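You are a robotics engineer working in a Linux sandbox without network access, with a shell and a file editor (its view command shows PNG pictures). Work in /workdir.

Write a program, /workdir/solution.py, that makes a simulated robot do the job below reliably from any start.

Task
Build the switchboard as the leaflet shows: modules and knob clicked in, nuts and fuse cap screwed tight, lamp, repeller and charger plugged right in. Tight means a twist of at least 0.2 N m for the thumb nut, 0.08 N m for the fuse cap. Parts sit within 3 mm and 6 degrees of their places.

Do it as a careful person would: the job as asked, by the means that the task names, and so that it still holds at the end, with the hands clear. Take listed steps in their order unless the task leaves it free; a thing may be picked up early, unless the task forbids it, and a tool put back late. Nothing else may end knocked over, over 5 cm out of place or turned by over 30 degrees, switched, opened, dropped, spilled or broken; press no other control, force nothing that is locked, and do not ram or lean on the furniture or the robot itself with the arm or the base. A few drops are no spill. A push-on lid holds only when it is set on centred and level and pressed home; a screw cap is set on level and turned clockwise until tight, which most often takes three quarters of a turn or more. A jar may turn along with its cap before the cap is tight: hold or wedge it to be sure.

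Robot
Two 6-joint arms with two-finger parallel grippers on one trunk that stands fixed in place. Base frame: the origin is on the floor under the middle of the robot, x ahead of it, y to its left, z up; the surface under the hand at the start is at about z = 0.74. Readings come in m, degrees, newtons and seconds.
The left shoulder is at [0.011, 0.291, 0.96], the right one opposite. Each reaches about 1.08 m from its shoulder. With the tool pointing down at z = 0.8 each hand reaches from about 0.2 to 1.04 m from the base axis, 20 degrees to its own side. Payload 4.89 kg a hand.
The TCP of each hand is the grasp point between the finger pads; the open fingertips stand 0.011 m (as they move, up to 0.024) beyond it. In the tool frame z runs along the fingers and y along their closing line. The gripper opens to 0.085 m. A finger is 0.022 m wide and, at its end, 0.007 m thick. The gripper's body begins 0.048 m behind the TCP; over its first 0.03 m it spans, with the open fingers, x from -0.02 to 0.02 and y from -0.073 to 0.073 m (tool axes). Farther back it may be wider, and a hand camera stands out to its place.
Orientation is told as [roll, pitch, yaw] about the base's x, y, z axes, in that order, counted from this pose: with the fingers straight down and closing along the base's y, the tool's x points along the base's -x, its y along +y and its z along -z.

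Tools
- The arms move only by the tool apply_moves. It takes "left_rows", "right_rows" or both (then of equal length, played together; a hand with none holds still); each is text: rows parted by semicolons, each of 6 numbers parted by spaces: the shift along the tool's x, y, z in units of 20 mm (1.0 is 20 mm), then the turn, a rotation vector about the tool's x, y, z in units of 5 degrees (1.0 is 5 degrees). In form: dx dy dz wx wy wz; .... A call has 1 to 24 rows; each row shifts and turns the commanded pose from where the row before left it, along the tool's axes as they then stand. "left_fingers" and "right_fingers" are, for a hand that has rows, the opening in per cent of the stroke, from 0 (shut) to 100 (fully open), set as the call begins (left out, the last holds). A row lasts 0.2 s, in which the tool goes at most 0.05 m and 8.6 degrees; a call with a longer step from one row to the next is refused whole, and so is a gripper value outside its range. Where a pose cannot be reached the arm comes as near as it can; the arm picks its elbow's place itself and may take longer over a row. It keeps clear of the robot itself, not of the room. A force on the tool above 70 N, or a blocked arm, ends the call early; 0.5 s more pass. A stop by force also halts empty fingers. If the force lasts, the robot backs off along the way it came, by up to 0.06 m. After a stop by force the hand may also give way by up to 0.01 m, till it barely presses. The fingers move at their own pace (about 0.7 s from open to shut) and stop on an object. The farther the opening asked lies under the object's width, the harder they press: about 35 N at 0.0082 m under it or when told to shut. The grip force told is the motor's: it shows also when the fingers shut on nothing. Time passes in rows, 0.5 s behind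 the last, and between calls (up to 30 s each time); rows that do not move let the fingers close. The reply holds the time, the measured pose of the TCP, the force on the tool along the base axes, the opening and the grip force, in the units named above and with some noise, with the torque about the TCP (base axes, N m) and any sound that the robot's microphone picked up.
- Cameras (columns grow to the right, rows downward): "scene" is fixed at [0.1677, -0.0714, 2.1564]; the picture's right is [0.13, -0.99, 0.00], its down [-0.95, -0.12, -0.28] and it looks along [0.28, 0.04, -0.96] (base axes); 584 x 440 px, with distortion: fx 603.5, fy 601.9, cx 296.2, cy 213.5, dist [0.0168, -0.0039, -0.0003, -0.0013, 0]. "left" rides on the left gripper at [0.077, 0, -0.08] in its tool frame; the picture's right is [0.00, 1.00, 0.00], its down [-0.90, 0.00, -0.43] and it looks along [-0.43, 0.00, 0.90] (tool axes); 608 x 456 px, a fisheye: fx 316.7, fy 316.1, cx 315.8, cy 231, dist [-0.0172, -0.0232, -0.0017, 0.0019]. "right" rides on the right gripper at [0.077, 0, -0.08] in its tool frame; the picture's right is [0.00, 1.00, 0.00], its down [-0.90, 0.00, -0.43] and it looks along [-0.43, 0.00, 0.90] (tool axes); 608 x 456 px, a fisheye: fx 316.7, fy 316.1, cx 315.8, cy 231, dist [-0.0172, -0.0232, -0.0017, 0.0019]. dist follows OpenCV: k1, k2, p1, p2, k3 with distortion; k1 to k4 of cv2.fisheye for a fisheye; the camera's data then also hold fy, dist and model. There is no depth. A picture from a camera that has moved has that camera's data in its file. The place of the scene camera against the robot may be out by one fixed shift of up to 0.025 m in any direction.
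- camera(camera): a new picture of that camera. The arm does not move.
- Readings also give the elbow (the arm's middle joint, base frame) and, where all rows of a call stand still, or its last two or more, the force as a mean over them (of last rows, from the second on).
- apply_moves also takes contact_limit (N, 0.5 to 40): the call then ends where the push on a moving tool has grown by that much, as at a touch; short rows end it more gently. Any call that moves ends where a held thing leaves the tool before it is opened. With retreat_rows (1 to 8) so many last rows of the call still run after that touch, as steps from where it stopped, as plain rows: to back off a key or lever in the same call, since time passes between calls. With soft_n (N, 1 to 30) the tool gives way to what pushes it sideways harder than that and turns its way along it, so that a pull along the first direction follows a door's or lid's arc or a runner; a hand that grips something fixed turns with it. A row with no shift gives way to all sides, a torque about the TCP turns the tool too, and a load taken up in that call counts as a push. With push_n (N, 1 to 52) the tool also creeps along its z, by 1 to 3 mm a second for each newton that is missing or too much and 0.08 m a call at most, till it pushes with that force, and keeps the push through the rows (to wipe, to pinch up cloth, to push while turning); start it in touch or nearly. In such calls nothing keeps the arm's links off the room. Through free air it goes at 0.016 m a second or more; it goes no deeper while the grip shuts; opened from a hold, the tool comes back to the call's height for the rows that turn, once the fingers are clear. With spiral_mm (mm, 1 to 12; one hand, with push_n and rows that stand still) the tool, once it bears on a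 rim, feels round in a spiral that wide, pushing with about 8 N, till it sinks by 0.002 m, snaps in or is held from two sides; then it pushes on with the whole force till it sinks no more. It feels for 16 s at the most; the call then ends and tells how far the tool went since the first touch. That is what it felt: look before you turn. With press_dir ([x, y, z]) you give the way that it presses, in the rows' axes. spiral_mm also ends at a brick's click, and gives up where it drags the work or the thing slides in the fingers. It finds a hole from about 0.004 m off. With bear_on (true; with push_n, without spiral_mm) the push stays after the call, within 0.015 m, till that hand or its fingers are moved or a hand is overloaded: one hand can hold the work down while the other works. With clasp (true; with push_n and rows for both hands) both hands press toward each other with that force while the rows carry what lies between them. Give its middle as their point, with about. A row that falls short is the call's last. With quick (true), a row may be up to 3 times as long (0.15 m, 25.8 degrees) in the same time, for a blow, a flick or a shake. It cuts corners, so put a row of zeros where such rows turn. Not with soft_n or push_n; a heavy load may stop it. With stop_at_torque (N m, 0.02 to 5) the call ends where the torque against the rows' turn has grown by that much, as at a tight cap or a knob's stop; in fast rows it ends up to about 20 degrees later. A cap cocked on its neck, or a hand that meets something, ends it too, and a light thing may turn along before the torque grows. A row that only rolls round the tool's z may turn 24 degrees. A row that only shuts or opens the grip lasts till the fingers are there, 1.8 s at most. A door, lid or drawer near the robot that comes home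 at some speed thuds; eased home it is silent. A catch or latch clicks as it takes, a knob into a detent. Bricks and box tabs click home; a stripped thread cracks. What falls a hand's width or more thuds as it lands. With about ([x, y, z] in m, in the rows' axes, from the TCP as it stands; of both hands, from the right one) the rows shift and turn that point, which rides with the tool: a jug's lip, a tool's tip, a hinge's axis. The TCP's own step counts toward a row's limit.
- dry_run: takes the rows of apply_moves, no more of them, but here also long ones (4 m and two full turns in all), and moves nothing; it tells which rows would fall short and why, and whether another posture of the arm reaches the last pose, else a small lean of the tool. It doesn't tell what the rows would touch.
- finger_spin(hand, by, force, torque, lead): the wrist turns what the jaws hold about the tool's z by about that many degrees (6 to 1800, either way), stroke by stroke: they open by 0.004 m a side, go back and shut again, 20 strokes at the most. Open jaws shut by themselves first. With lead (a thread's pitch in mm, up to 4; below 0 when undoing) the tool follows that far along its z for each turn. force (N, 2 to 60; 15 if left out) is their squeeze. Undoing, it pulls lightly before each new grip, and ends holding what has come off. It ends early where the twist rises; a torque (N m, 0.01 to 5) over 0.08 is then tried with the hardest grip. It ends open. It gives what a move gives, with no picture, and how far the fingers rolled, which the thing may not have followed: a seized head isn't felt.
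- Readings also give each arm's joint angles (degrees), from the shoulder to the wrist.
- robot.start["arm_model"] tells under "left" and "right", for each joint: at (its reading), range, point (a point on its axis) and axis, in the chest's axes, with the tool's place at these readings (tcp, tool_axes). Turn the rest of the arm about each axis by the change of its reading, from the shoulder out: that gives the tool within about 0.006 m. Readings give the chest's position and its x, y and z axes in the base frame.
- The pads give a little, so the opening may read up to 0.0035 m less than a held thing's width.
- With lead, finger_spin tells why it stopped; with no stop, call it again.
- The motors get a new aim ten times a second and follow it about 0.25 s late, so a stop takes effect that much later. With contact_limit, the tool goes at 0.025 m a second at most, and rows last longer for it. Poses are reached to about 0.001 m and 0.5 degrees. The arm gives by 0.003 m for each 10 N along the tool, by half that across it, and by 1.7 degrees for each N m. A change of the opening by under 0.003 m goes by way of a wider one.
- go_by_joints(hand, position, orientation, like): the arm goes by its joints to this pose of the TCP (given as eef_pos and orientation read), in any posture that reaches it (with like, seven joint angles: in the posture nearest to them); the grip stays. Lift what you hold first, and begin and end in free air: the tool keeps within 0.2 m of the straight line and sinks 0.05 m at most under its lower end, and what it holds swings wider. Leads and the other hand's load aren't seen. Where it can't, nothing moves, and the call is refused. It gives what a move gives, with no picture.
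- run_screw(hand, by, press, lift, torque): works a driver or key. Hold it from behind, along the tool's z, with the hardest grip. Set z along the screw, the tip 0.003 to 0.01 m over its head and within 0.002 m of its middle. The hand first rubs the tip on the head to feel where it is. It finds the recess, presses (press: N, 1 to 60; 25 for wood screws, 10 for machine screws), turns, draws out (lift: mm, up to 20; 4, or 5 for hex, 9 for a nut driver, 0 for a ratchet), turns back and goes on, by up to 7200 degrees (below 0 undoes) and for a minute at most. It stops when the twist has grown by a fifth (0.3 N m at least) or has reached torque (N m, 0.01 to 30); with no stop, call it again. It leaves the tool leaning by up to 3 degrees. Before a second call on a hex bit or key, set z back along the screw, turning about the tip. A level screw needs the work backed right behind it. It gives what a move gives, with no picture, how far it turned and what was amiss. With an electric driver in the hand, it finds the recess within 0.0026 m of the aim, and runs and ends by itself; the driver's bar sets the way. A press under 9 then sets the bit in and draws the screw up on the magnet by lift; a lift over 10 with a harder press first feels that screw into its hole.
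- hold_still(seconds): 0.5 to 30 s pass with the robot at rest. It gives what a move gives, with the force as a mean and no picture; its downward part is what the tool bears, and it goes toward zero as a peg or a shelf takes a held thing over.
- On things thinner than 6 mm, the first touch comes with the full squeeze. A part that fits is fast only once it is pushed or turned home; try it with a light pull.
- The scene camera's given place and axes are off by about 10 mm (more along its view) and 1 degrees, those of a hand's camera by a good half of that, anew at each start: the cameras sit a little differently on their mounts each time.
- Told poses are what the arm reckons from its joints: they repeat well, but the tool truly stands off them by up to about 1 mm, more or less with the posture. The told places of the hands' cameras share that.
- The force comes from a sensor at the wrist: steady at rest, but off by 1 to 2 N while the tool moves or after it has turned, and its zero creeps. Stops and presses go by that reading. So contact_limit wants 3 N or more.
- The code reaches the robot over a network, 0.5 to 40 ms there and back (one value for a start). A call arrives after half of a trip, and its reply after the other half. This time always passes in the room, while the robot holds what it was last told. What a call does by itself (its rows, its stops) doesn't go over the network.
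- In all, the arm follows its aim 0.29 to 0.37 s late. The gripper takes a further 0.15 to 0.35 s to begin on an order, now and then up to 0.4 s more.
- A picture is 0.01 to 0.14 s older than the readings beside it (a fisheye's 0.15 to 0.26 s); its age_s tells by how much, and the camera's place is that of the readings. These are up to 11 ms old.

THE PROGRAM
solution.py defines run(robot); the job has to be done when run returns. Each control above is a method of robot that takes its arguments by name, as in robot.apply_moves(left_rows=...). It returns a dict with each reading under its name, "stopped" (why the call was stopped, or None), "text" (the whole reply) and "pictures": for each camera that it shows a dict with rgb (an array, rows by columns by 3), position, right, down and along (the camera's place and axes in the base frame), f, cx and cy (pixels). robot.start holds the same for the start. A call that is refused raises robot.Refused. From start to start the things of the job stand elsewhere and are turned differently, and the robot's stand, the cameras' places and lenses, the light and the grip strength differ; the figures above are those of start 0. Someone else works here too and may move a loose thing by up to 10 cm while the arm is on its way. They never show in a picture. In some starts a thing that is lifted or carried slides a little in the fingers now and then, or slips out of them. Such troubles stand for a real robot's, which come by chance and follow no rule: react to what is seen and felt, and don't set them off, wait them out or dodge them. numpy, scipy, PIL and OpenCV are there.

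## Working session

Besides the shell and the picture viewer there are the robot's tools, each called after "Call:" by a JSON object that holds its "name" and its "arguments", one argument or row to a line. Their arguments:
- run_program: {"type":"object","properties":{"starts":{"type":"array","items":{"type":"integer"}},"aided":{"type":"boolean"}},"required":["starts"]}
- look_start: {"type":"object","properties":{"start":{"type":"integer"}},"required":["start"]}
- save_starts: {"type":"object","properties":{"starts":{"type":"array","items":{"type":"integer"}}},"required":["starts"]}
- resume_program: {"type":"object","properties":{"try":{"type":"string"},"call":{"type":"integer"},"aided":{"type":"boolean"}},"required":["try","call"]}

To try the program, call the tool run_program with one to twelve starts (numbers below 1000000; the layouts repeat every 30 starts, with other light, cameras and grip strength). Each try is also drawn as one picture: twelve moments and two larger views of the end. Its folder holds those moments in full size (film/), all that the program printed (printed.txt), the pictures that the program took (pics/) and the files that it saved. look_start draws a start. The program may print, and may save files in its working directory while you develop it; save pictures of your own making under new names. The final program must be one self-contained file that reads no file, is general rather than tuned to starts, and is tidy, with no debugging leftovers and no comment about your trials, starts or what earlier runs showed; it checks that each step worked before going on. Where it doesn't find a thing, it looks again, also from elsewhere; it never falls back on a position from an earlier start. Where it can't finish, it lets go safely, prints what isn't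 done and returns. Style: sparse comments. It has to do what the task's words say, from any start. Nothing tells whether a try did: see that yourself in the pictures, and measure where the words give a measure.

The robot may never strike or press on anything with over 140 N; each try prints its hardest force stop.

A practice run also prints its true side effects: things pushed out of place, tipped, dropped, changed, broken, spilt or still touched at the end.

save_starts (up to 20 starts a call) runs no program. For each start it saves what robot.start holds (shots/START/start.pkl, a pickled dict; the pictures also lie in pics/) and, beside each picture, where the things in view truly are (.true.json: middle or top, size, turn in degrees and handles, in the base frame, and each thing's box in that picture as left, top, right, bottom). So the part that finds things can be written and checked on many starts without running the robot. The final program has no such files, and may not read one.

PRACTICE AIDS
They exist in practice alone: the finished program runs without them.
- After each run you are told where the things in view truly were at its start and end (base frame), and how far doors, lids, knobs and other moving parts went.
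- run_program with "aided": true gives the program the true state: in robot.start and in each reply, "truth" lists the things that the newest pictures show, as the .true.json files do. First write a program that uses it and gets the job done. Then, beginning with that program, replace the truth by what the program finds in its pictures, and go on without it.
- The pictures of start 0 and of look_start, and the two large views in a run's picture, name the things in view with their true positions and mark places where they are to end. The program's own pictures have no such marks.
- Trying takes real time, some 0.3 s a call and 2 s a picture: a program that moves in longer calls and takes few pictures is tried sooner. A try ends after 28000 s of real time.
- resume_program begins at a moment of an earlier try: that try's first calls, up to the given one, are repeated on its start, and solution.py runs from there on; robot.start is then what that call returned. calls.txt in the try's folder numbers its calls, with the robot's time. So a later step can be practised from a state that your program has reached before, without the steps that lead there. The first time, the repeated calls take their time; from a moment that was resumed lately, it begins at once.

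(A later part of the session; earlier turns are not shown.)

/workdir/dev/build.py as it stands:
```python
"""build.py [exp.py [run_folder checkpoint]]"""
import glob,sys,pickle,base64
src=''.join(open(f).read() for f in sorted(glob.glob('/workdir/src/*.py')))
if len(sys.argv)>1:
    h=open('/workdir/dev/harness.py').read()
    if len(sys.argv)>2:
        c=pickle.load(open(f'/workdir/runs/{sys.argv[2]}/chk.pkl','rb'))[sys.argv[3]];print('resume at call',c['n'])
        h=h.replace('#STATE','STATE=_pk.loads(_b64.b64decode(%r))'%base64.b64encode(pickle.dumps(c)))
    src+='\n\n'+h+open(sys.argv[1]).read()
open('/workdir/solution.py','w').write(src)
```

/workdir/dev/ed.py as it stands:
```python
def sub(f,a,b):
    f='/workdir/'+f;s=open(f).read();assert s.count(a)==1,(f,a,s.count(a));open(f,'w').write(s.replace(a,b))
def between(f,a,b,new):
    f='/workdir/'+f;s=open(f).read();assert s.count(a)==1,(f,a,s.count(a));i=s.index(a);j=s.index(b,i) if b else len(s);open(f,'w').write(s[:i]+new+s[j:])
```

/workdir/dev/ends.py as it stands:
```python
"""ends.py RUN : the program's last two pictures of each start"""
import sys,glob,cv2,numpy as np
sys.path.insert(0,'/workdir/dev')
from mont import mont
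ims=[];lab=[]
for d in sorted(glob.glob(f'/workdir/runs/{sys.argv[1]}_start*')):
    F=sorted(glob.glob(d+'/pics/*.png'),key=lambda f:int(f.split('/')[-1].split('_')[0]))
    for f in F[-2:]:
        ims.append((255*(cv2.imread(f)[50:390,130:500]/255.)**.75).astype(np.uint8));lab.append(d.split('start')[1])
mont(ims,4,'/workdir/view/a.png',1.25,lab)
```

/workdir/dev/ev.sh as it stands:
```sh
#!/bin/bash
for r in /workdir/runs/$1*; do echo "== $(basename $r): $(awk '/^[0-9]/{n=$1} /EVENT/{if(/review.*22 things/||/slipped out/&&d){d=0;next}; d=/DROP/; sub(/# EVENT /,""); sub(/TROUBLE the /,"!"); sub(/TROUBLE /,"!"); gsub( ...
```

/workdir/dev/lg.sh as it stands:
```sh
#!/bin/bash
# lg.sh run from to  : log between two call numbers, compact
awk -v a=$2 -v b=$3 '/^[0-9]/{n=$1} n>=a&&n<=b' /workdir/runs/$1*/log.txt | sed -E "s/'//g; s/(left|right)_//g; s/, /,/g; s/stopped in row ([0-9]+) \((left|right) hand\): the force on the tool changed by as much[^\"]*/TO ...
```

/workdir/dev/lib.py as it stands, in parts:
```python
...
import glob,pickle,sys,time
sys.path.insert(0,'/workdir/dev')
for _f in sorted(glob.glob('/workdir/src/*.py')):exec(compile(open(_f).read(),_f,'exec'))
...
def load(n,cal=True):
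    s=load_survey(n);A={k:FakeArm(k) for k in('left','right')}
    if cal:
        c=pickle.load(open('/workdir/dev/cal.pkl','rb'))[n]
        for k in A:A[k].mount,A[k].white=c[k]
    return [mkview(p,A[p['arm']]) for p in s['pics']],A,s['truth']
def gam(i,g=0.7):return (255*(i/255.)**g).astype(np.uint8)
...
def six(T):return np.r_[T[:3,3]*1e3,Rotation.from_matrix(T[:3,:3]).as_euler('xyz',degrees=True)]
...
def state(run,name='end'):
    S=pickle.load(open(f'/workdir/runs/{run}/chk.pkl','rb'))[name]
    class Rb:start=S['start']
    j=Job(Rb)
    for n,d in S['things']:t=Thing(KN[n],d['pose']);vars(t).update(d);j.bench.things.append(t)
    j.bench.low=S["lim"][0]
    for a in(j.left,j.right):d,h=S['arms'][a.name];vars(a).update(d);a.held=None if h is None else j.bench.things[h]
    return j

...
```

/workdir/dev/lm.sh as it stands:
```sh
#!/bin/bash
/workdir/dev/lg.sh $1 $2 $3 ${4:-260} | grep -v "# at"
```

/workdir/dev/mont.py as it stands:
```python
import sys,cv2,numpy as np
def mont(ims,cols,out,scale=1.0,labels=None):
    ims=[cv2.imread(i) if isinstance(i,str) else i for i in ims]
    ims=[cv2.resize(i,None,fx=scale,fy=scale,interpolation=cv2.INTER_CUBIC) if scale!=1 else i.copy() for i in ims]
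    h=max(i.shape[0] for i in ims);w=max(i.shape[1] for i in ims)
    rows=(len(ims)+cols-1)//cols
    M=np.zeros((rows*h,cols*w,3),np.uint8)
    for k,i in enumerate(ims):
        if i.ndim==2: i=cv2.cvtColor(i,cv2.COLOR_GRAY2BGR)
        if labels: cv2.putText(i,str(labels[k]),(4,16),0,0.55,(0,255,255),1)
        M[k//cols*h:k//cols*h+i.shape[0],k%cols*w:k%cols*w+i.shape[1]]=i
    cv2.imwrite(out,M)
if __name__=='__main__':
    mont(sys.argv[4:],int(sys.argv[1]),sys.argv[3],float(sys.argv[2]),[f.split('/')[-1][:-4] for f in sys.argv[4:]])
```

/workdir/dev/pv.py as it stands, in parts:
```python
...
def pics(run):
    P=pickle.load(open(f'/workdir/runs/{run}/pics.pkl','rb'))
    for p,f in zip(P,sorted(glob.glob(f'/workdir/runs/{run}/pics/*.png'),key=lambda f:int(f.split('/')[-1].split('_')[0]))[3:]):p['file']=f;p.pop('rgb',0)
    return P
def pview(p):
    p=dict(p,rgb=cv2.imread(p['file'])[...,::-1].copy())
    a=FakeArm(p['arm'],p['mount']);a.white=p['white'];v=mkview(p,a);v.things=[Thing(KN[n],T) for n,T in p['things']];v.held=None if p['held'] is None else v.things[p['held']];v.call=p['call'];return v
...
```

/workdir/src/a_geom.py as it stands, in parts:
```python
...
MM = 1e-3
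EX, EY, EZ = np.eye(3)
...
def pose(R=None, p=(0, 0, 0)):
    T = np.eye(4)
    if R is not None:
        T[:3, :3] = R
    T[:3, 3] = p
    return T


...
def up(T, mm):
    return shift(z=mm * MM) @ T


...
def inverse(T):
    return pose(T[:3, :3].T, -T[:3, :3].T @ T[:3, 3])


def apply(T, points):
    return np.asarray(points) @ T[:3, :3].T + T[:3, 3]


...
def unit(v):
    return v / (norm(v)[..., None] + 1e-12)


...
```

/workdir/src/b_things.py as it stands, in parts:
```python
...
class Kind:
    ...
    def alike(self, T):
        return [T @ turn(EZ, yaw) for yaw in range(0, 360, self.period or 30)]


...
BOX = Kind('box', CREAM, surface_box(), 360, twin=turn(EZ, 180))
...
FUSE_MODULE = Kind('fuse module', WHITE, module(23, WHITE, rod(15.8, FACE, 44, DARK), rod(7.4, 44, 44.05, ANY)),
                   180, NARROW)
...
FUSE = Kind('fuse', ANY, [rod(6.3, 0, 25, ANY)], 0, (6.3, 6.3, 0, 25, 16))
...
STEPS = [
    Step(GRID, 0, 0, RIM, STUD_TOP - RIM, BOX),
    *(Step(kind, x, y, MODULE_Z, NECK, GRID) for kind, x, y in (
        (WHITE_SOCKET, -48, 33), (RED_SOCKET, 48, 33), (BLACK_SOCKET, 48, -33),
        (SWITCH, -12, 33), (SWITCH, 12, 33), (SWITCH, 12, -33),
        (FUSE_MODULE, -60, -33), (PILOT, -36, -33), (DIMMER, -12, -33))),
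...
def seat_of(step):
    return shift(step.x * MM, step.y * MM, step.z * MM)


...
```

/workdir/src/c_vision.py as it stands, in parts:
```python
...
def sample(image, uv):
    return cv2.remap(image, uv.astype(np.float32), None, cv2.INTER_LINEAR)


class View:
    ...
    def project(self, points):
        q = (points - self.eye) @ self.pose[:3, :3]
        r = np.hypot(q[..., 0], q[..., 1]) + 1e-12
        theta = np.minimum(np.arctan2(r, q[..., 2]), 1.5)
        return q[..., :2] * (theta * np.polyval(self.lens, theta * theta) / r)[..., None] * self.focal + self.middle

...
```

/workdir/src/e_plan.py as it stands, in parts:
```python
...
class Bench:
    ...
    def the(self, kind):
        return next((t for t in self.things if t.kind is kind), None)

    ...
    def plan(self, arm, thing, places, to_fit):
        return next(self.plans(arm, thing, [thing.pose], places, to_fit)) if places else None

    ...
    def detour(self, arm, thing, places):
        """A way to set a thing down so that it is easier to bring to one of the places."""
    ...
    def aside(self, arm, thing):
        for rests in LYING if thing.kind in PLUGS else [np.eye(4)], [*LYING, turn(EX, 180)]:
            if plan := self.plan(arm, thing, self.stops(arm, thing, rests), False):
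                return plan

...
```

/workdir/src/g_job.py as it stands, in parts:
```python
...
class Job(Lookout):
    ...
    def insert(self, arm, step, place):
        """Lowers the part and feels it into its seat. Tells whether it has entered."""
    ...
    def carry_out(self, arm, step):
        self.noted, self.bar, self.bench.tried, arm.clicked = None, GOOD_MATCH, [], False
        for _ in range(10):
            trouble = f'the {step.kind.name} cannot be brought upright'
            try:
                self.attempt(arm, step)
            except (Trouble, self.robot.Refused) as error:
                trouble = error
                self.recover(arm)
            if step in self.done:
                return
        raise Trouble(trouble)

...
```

```bash
cd /workdir && cp -r src bak/src040; python dev/ends.py 040; grep -E "study thumb|plan |EVENT|STEP" runs/040_start128/log.txt | sed -n '/STEP 11/,/STEP 13/p' | cut -c1-170
```

```text
# STEP 11 thumb nut
#  refine study thumb nut [98, 99] 0.2 -0.3 0.1 -1.8 1.4 0.8 s0.77 l0.73
#  study thumb nut 445.5 -345.3 740.1 0.0 -0.0 178.2
#  plan ('cost 0.02 lean 0 w25 slack 6/3', '0.0 0.0 31.0 180.0 0.0 30.0', '623.2 -59.0 804.9 -0.2 -0.3 178.2')
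# EVENT TROUBLE the thumb nut slipped out
# STEP 11 thumb nut
# EVENT on box [101, 102] None
# EVENT review 491.1 -272.5 860.8 -> 22 things
# EVENT review 445.4 -345.4 740.7 -> 22 things
#  refine study thumb nut [107, 108] -0.5 -0.9 -0.3 -0.4 0.6 3.2 s0.71 l0.63
#  study thumb nut 517.0 -228.7 746.4 0.0 -51.5 -88.2
#  plan None
#  plan ('cost 0.83 lean 30 w25 slack 6/3', '10.0 -0.0 26.4 180.0 30.0 -0.0', '610.0 -336.0 748.0 0.0 0.0 180.0')
# EVENT detour thumb nut
# STEP 11 thumb nut
#  refine study thumb nut [110, 111] -1.8 -0.3 -0.3 -1.6 -0.3 0.3 s0.68 l0.72
#  study thumb nut 611.3 -335.4 749.0 -0.0 -0.0 178.2
#  plan ('cost 0.01 lean 0 w25 slack 6/3', '0.0 0.0 31.0 180.0 0.0 -30.0', '623.2 -58.9 804.9 -0.3 0.0 -121.8')
# STEP 12 thumb nut
#  refine study thumb nut [117, 118] 0.2 1.6 2.7 4.6 -1.0 -1.2 s0.73 l0.69
#  study thumb nut 443.6 -434.1 754.1 180.0 -0.0 178.1
#  plan None
#  plan None
#  plan None
# EVENT detour thumb nut FAILS
#  plan ('cost 0.03 lean 0 w22.5 slack 6/3', '0.0 0.0 36.1 180.0 0.0 30.0', '610.0 -336.0 748.0 0.0 0.0 150.0')
# STEP 12 thumb nut
#  refine study thumb nut [122, 123] 0.6 0.2 0.1 -1.0 -3.1 0.1 s0.67 l0.68
#  study thumb nut 443.5 -433.8 754.5 180.0 -0.0 178.1
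#  plan None
#  plan None
#  plan None
# EVENT detour thumb nut FAILS
#  refine study thumb nut [124, 125] 0.3 -0.2 0.3 -1.4 -2.0 1.6 s0.67 l0.69
#  study thumb nut 443.4 -433.7 754.7 -180.0 -0.0 178.1
#  plan None
#  plan ('cost 0.38 lean 180 w25 slack 6/3', '0.0 -0.0 -10.9 -0.0 0.0 -30.0', '630.0 -426.0 761.8 180.0 0.0 150.0')
# STEP 12 thumb nut
#  refine study thumb nut [127, 128] 0.0 -0.3 0.0 -2.0 -1.8 1.2 s0.65 l0.67
#  study thumb nut 631.0 -426.0 763.3 -180.0 -0.0 178.1
#  plan None
#  plan None
#  plan ('cost 2.41 lean 150 w25 slack 6/3', '12.5 0.0 -12.5 0.0 -30.0 0.0', '633.4 -420.1 760.4 60.0 -90.0 0.0')
# EVENT detour thumb nut
# EVENT TROUBLE the fingers missed the thumb nut
# STEP 12 thumb nut
#  refine study thumb nut [130, 131] -2.4 1.9 -2.4 -3.8 17.2 0.4 s0.15 l-0.43
#  study thumb nut 647.7 -428.0 762.3 180.0 0.0 178.1
#  plan None
#  plan None
#  plan ('cost 2.41 lean 150 w25 slack 6/3', '12.5 0.0 -12.5 0.0 -30.0 0.0', '633.4 -420.1 760.4 60.0 -90.0 0.0')
# EVENT detour thumb nut
# STEP 12 thumb nut
#  refine study thumb nut [133, 134] -2.3 -0.7 1.2 -2.9 2.3 1.2 s0.60 l0.51
#  study thumb nut 633.5 -421.8 759.7 0.0 -90.0 56.9
#  plan None
#  plan ('cost 2.52 lean 60 w25 slack 6/3', '21.6 0.0 21.6 180.0 -60.0 180.0', '630.0 -426.0 748.0 0.0 0.0 60.0')
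# EVENT detour thumb nut
# STEP 12 thumb nut
#  refine study thumb nut [136, 137] -1.1 0.3 -0.2 -0.9 -1.7 -5.6 s0.71 l0.71
#  study thumb nut 628.0 -428.1 748.7 -0.0 0.0 178.1
#  plan ('cost 0.02 lean 0 w25 slack 6/3', '0.0 0.0 31.0 180.0 0.0 15.0', '443.2 -53.4 805.8 -0.2 -0.2 -151.9')
# STEP 13 fuse
```

View /workdir/view/a.png

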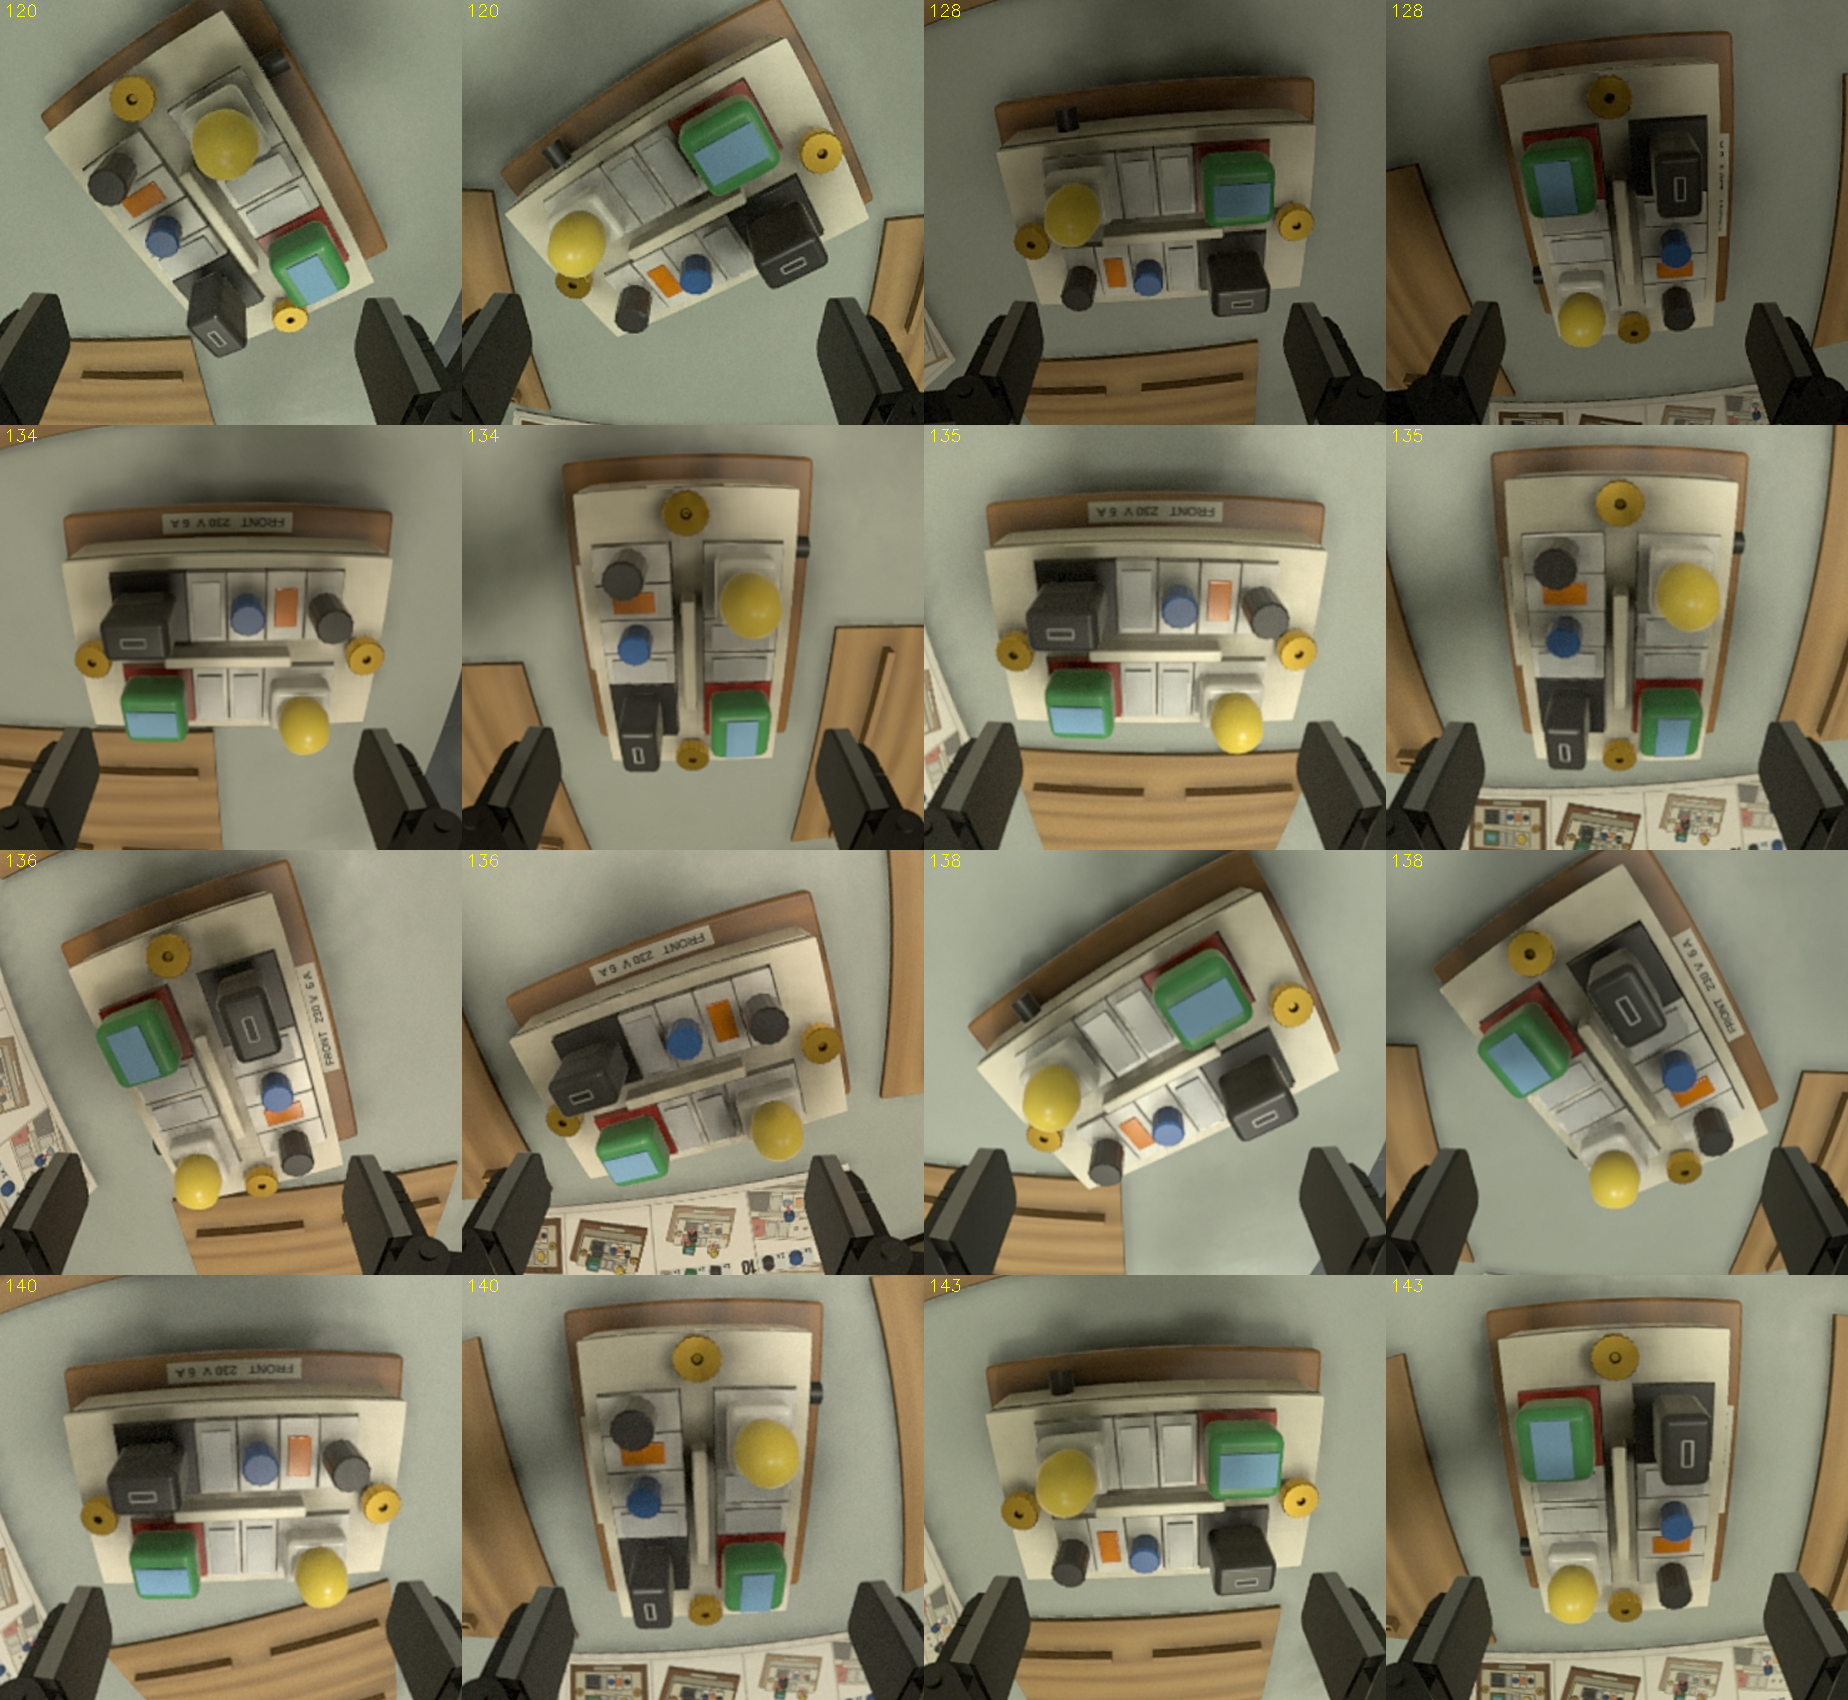

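```bash
cd /workdir && dev/lm.sh 040_start128 474 482 200; cat > dev/fuses.py <<'E'
"""the fuse module as seen just before the cap step"""
from pv import *
ims=[]
for f in sorted(glob.glob(f'/workdir/runs/{sys.argv[1]}*/pics.pkl')):
    run=f.split('/')[-2];P=pics(run);C=pickle.load(open(f'/workdir/runs/{run}/chk.pkl','rb'))
    j=state(run,'s15');c=j.bench.the(FUSE).centre
    for p in [p for p in P if p['call']<=C['s14']['n']][-1:]+[p for p in P if p['call']>C['s15']['n']][:2]:
        v=pview(p);u=v.project(c);s=4;n=220
        im=gam(cv2.warpAffine(v.rgb[...,::-1].copy(),np.array([[s,0,n/2-s*u[0]],[0,s,n/2-s*u[1]]]),(n,n),flags=cv2.INTER_CUBIC)).copy();cv2.putText(im,run[9:],(2,14),0,.5,(0,255,255));ims.append(im)
while len(ims)%6:ims.append(ims[0]*0)
cv2.imwrite('/workdir/view/a.png',np.vstack([np.hstack(ims[i:i+6]) for i in range(0,len(ims),6)]))
E
python dev/fuses.py 040
```

```text
474 t1135 r {fingers: 43.38,rows: 14} p[ 617.6 -425.7 811.4] o[-0.3,-29.8,-1.7] F[0.9,1.5,1.8] M[-0.16,0.26,-0.08] w36.8 g0.0 
475 pic 129
# refine grip thumb nut [129] 1.8 -0.0 0.2 -0.4 -1.8 0.8 s0.65 l0.43
# refine grip thumb nut [127,128,129,129] 0.6 -0.2 0.6 -1.0 -2.7 3.1 s0.64 l0.57
476 t1136 r {soft_n: 30,rows: 1} p[ 617.6 -425.7 811.5] o[-0.3,-29.8,-1.7] F[0.0,0.3,0.1] M[-0.07,0.0,-0.02] w36.8 g0.1 
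477 t1138 r {soft_n: 30,rows: 4} p[ 618.5 -425.7 803.3] o[0.3,-29.8,-2.0] F[-0.3,0.0,0.0] M[0.0,-0.04,0.0] w36.8 g0.0 
478 t1140 r {contact_limit: 6,rows: 2} p[ 618.6 -425.4 775.1] o[0.3,-30.3,-2.5] F[0.4,-0.6,-0.8] M[0.09,-0.02,0.06] w36.8 g0.1 
479 t1141 r {fingers: 0.0,rows: 3} p[ 618.5 -425.3 775.2] o[-0.3,-30.3,-2.2] F[-0.3,0.0,0.3] M[0.03,-0.02,-0.01] w0.0 g36.4 [stopped in row 3 (right hand): the held thing left the tool;RESET]
# EVENT TROUBLE the fingers missed the thumb nut
480 t1143 r {fingers: 7.03,rows: 3} p[ 618.5 -425.3 775.3] o[-0.3,-30.3,-2.2] F[0.4,-0.1,-0.2] M[0.01,0.01,0.03] w6.0 g0.1 
481 t1144 r {soft_n: 30,rows: 1} p[ 618.5 -425.3 775.3] o[-0.3,-30.3,-2.2] F[-0.1,0.3,0.0] M[-0.04,0.0,-0.02] w6.0 g0.1 
482 t1146 r {rows: 7} p[ 618.4 -425.1 830.6] o[-0.3,-30.3,-2.2] F[-0.1,0.5,-0.8] M[-0.06,-0.06,-0.07] w6.0 g0.0 
# STEP 12 thumb nut
```

View /workdir/view/a.png

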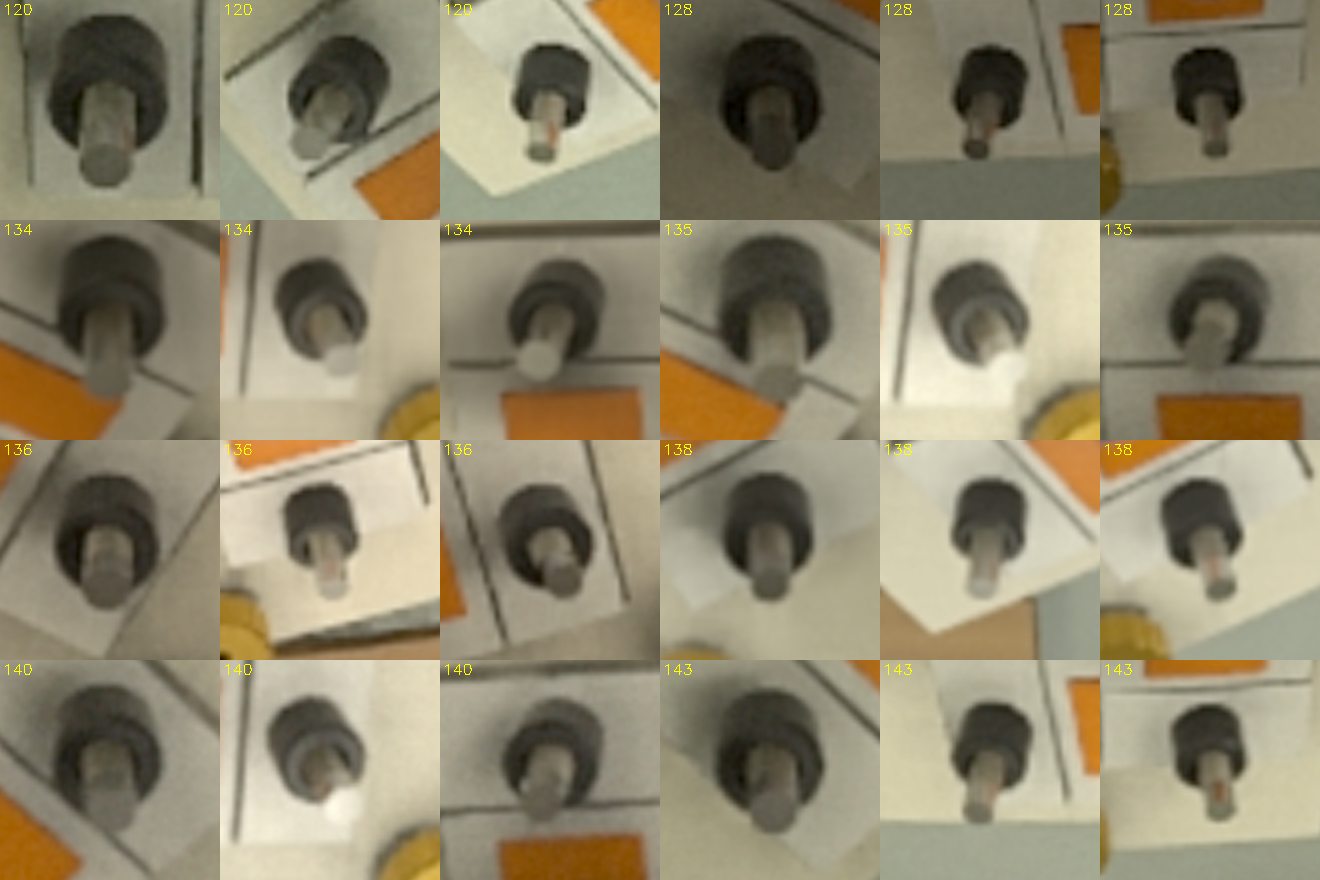

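```bash
cd /workdir && cat > dev/t21.py <<'E'
from pv import *
def ratio(holder,view):
    mouth = apply(holder.pose, holder.shape.solids[-1].corners).mean(0)
    wall = mouth + (8 * unit((view.eye - mouth) * (1, 1, 0)) - 3 * EZ) * MM
    side=unit(np.cross(view.eye-mouth,EZ))
    L = sample(view.image, view.project(np.array([[mouth, wall]+[mouth+z*MM*EZ+s*MM*side for z in(0,2,4) for s in(-1,1)]])))[0].mean(-1)
    return L[0]/L[1],L[2:].mean()/L[1]
R=[]
for f in sorted(glob.glob('/workdir/runs/0[34]*/pics.pkl')):
    run=f.split('/')[-2]
    if run[:3] not in('031','032','034','040'):continue
    C=pickle.load(open(f'/workdir/runs/{run}/chk.pkl','rb'))
    if 's15' not in C:continue
    P=pics(run);h=state(run,'s14').bench.the(FUSE_MODULE)
    r=[ratio(h,pview(p)) for p in [p for p in P if p['call']>C['s13']['n']][:2]+[p for p in P if p['call']<=C['s14']['n']][-3 if run=='040_start138' else -1:][:1]+[p for p in P if p['call']>C['s14']['n']][:2]]
    R.append(np.array(r).T.ravel())
    if run=='040_start138':print(R[-1])
R=np.array(R);print(len(R));print(np.sort(R,0)[[0,1,2,len(R)//2,-3,-2,-1]])
E
python dev/t21.py
```

```text
[0.09 0.12 0.82 2.29 2.3  0.44 0.42 0.83 2.45 2.53]
23
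[[0.09 0.07 0.82 1.49 1.21 0.27 0.16 0.83 1.95 1.24]
 [0.09 0.09 1.39 1.75 1.25 0.27 0.27 1.51 2.02 1.25]
 [0.11 0.1  1.46 1.88 1.33 0.28 0.32 1.53 2.24 1.39]
 [0.32 0.28 1.77 2.32 2.15 0.48 0.42 1.98 2.58 2.45]
 [0.49 0.45 2.36 2.88 2.64 0.76 0.62 2.67 3.45 2.67]
 [0.52 0.58 2.65 3.14 2.79 0.96 0.62 2.68 3.54 2.7 ]
 [0.53 0.6  3.2  3.72 4.47 1.04 0.68 2.93 3.83 4.38]]
```

```bash
cd /workdir && sed -i 's/        for _ in range(10):\n            trouble/X/' src/g_job.py && python - <<'E'
import sys;sys.path.insert(0,'/workdir/dev')
from ed import *
sub('src/g_job.py',"for _ in range(10):","for _ in range(14):")
E
cat > dev/t22.py <<'E'
from lib import *
j=state('035_start99');b=j.bench;t=b.the(FUSE);arm=j.right
print(six(inverse(b.the(BOX).pose)@t.pose),apply(inverse(b.the(BOX).pose),t.centre)*1e3)
places=FUSE.alike(up(b.the(BOX).pose@seat_of(STEPS[13]),6))
for p in b.plan(arm,t,places,True),b.detour(arm,t,places),b.aside(arm,t):print(p and (p.cost,p.slack,six(p.grasp.pose)))
E
python dev/t22.py 2>&1 | grep -v Gimbal; dev/ev.sh 035_start99 1200 | cut -c400-
```

```text
[ -88.32  -15.51   68.11   -0.13  -67.41 -164.1 ] [-77.22 -12.37  72.91]
None
None
None
1; 592:detour fuse FAILS; 596:!fuse cannot be taken; 603:box -89 -16 67 71 2 111 s62 l88; 607:detour fuse FAILS; 611:!fuse cannot be taken; 618:box -90 -14 68 76 -4 104 s65 l91; 622:detour fuse FAILS; 626:!fuse cannot be taken; 633:box -66 -7 74 105 9 -68 s63 l92; 637:detour fuse FAILS; 641:!fuse cannot be taken; 648:box -66 -8 73 102 12 -72 s67 l91; 652:detour fuse FAILS; 656:!fuse cannot be taken; 663:box -69 -6 71 -120 -55 140 s65 l91; 667:detour fuse FAILS; 671:!fuse cannot be taken; 678:box -66 -7 75 105 -13 -72 s62 l89; 682:detour fuse FAILS; 686:!fuse cannot be taken; 693:box -89 -14 68 74 5 102 s68 l91; 697:detour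 fuse FAILS; 701:!fuse cannot be taken; 
```

```bash
cd /workdir && sed -n '1,/^Lookout.go=_g/p' dev/e8.py > dev/e13.py && echo "SHARE=(.5,.3)" >> dev/e13.py && python dev/build.py dev/e13.py
```

```text
(no output)
```

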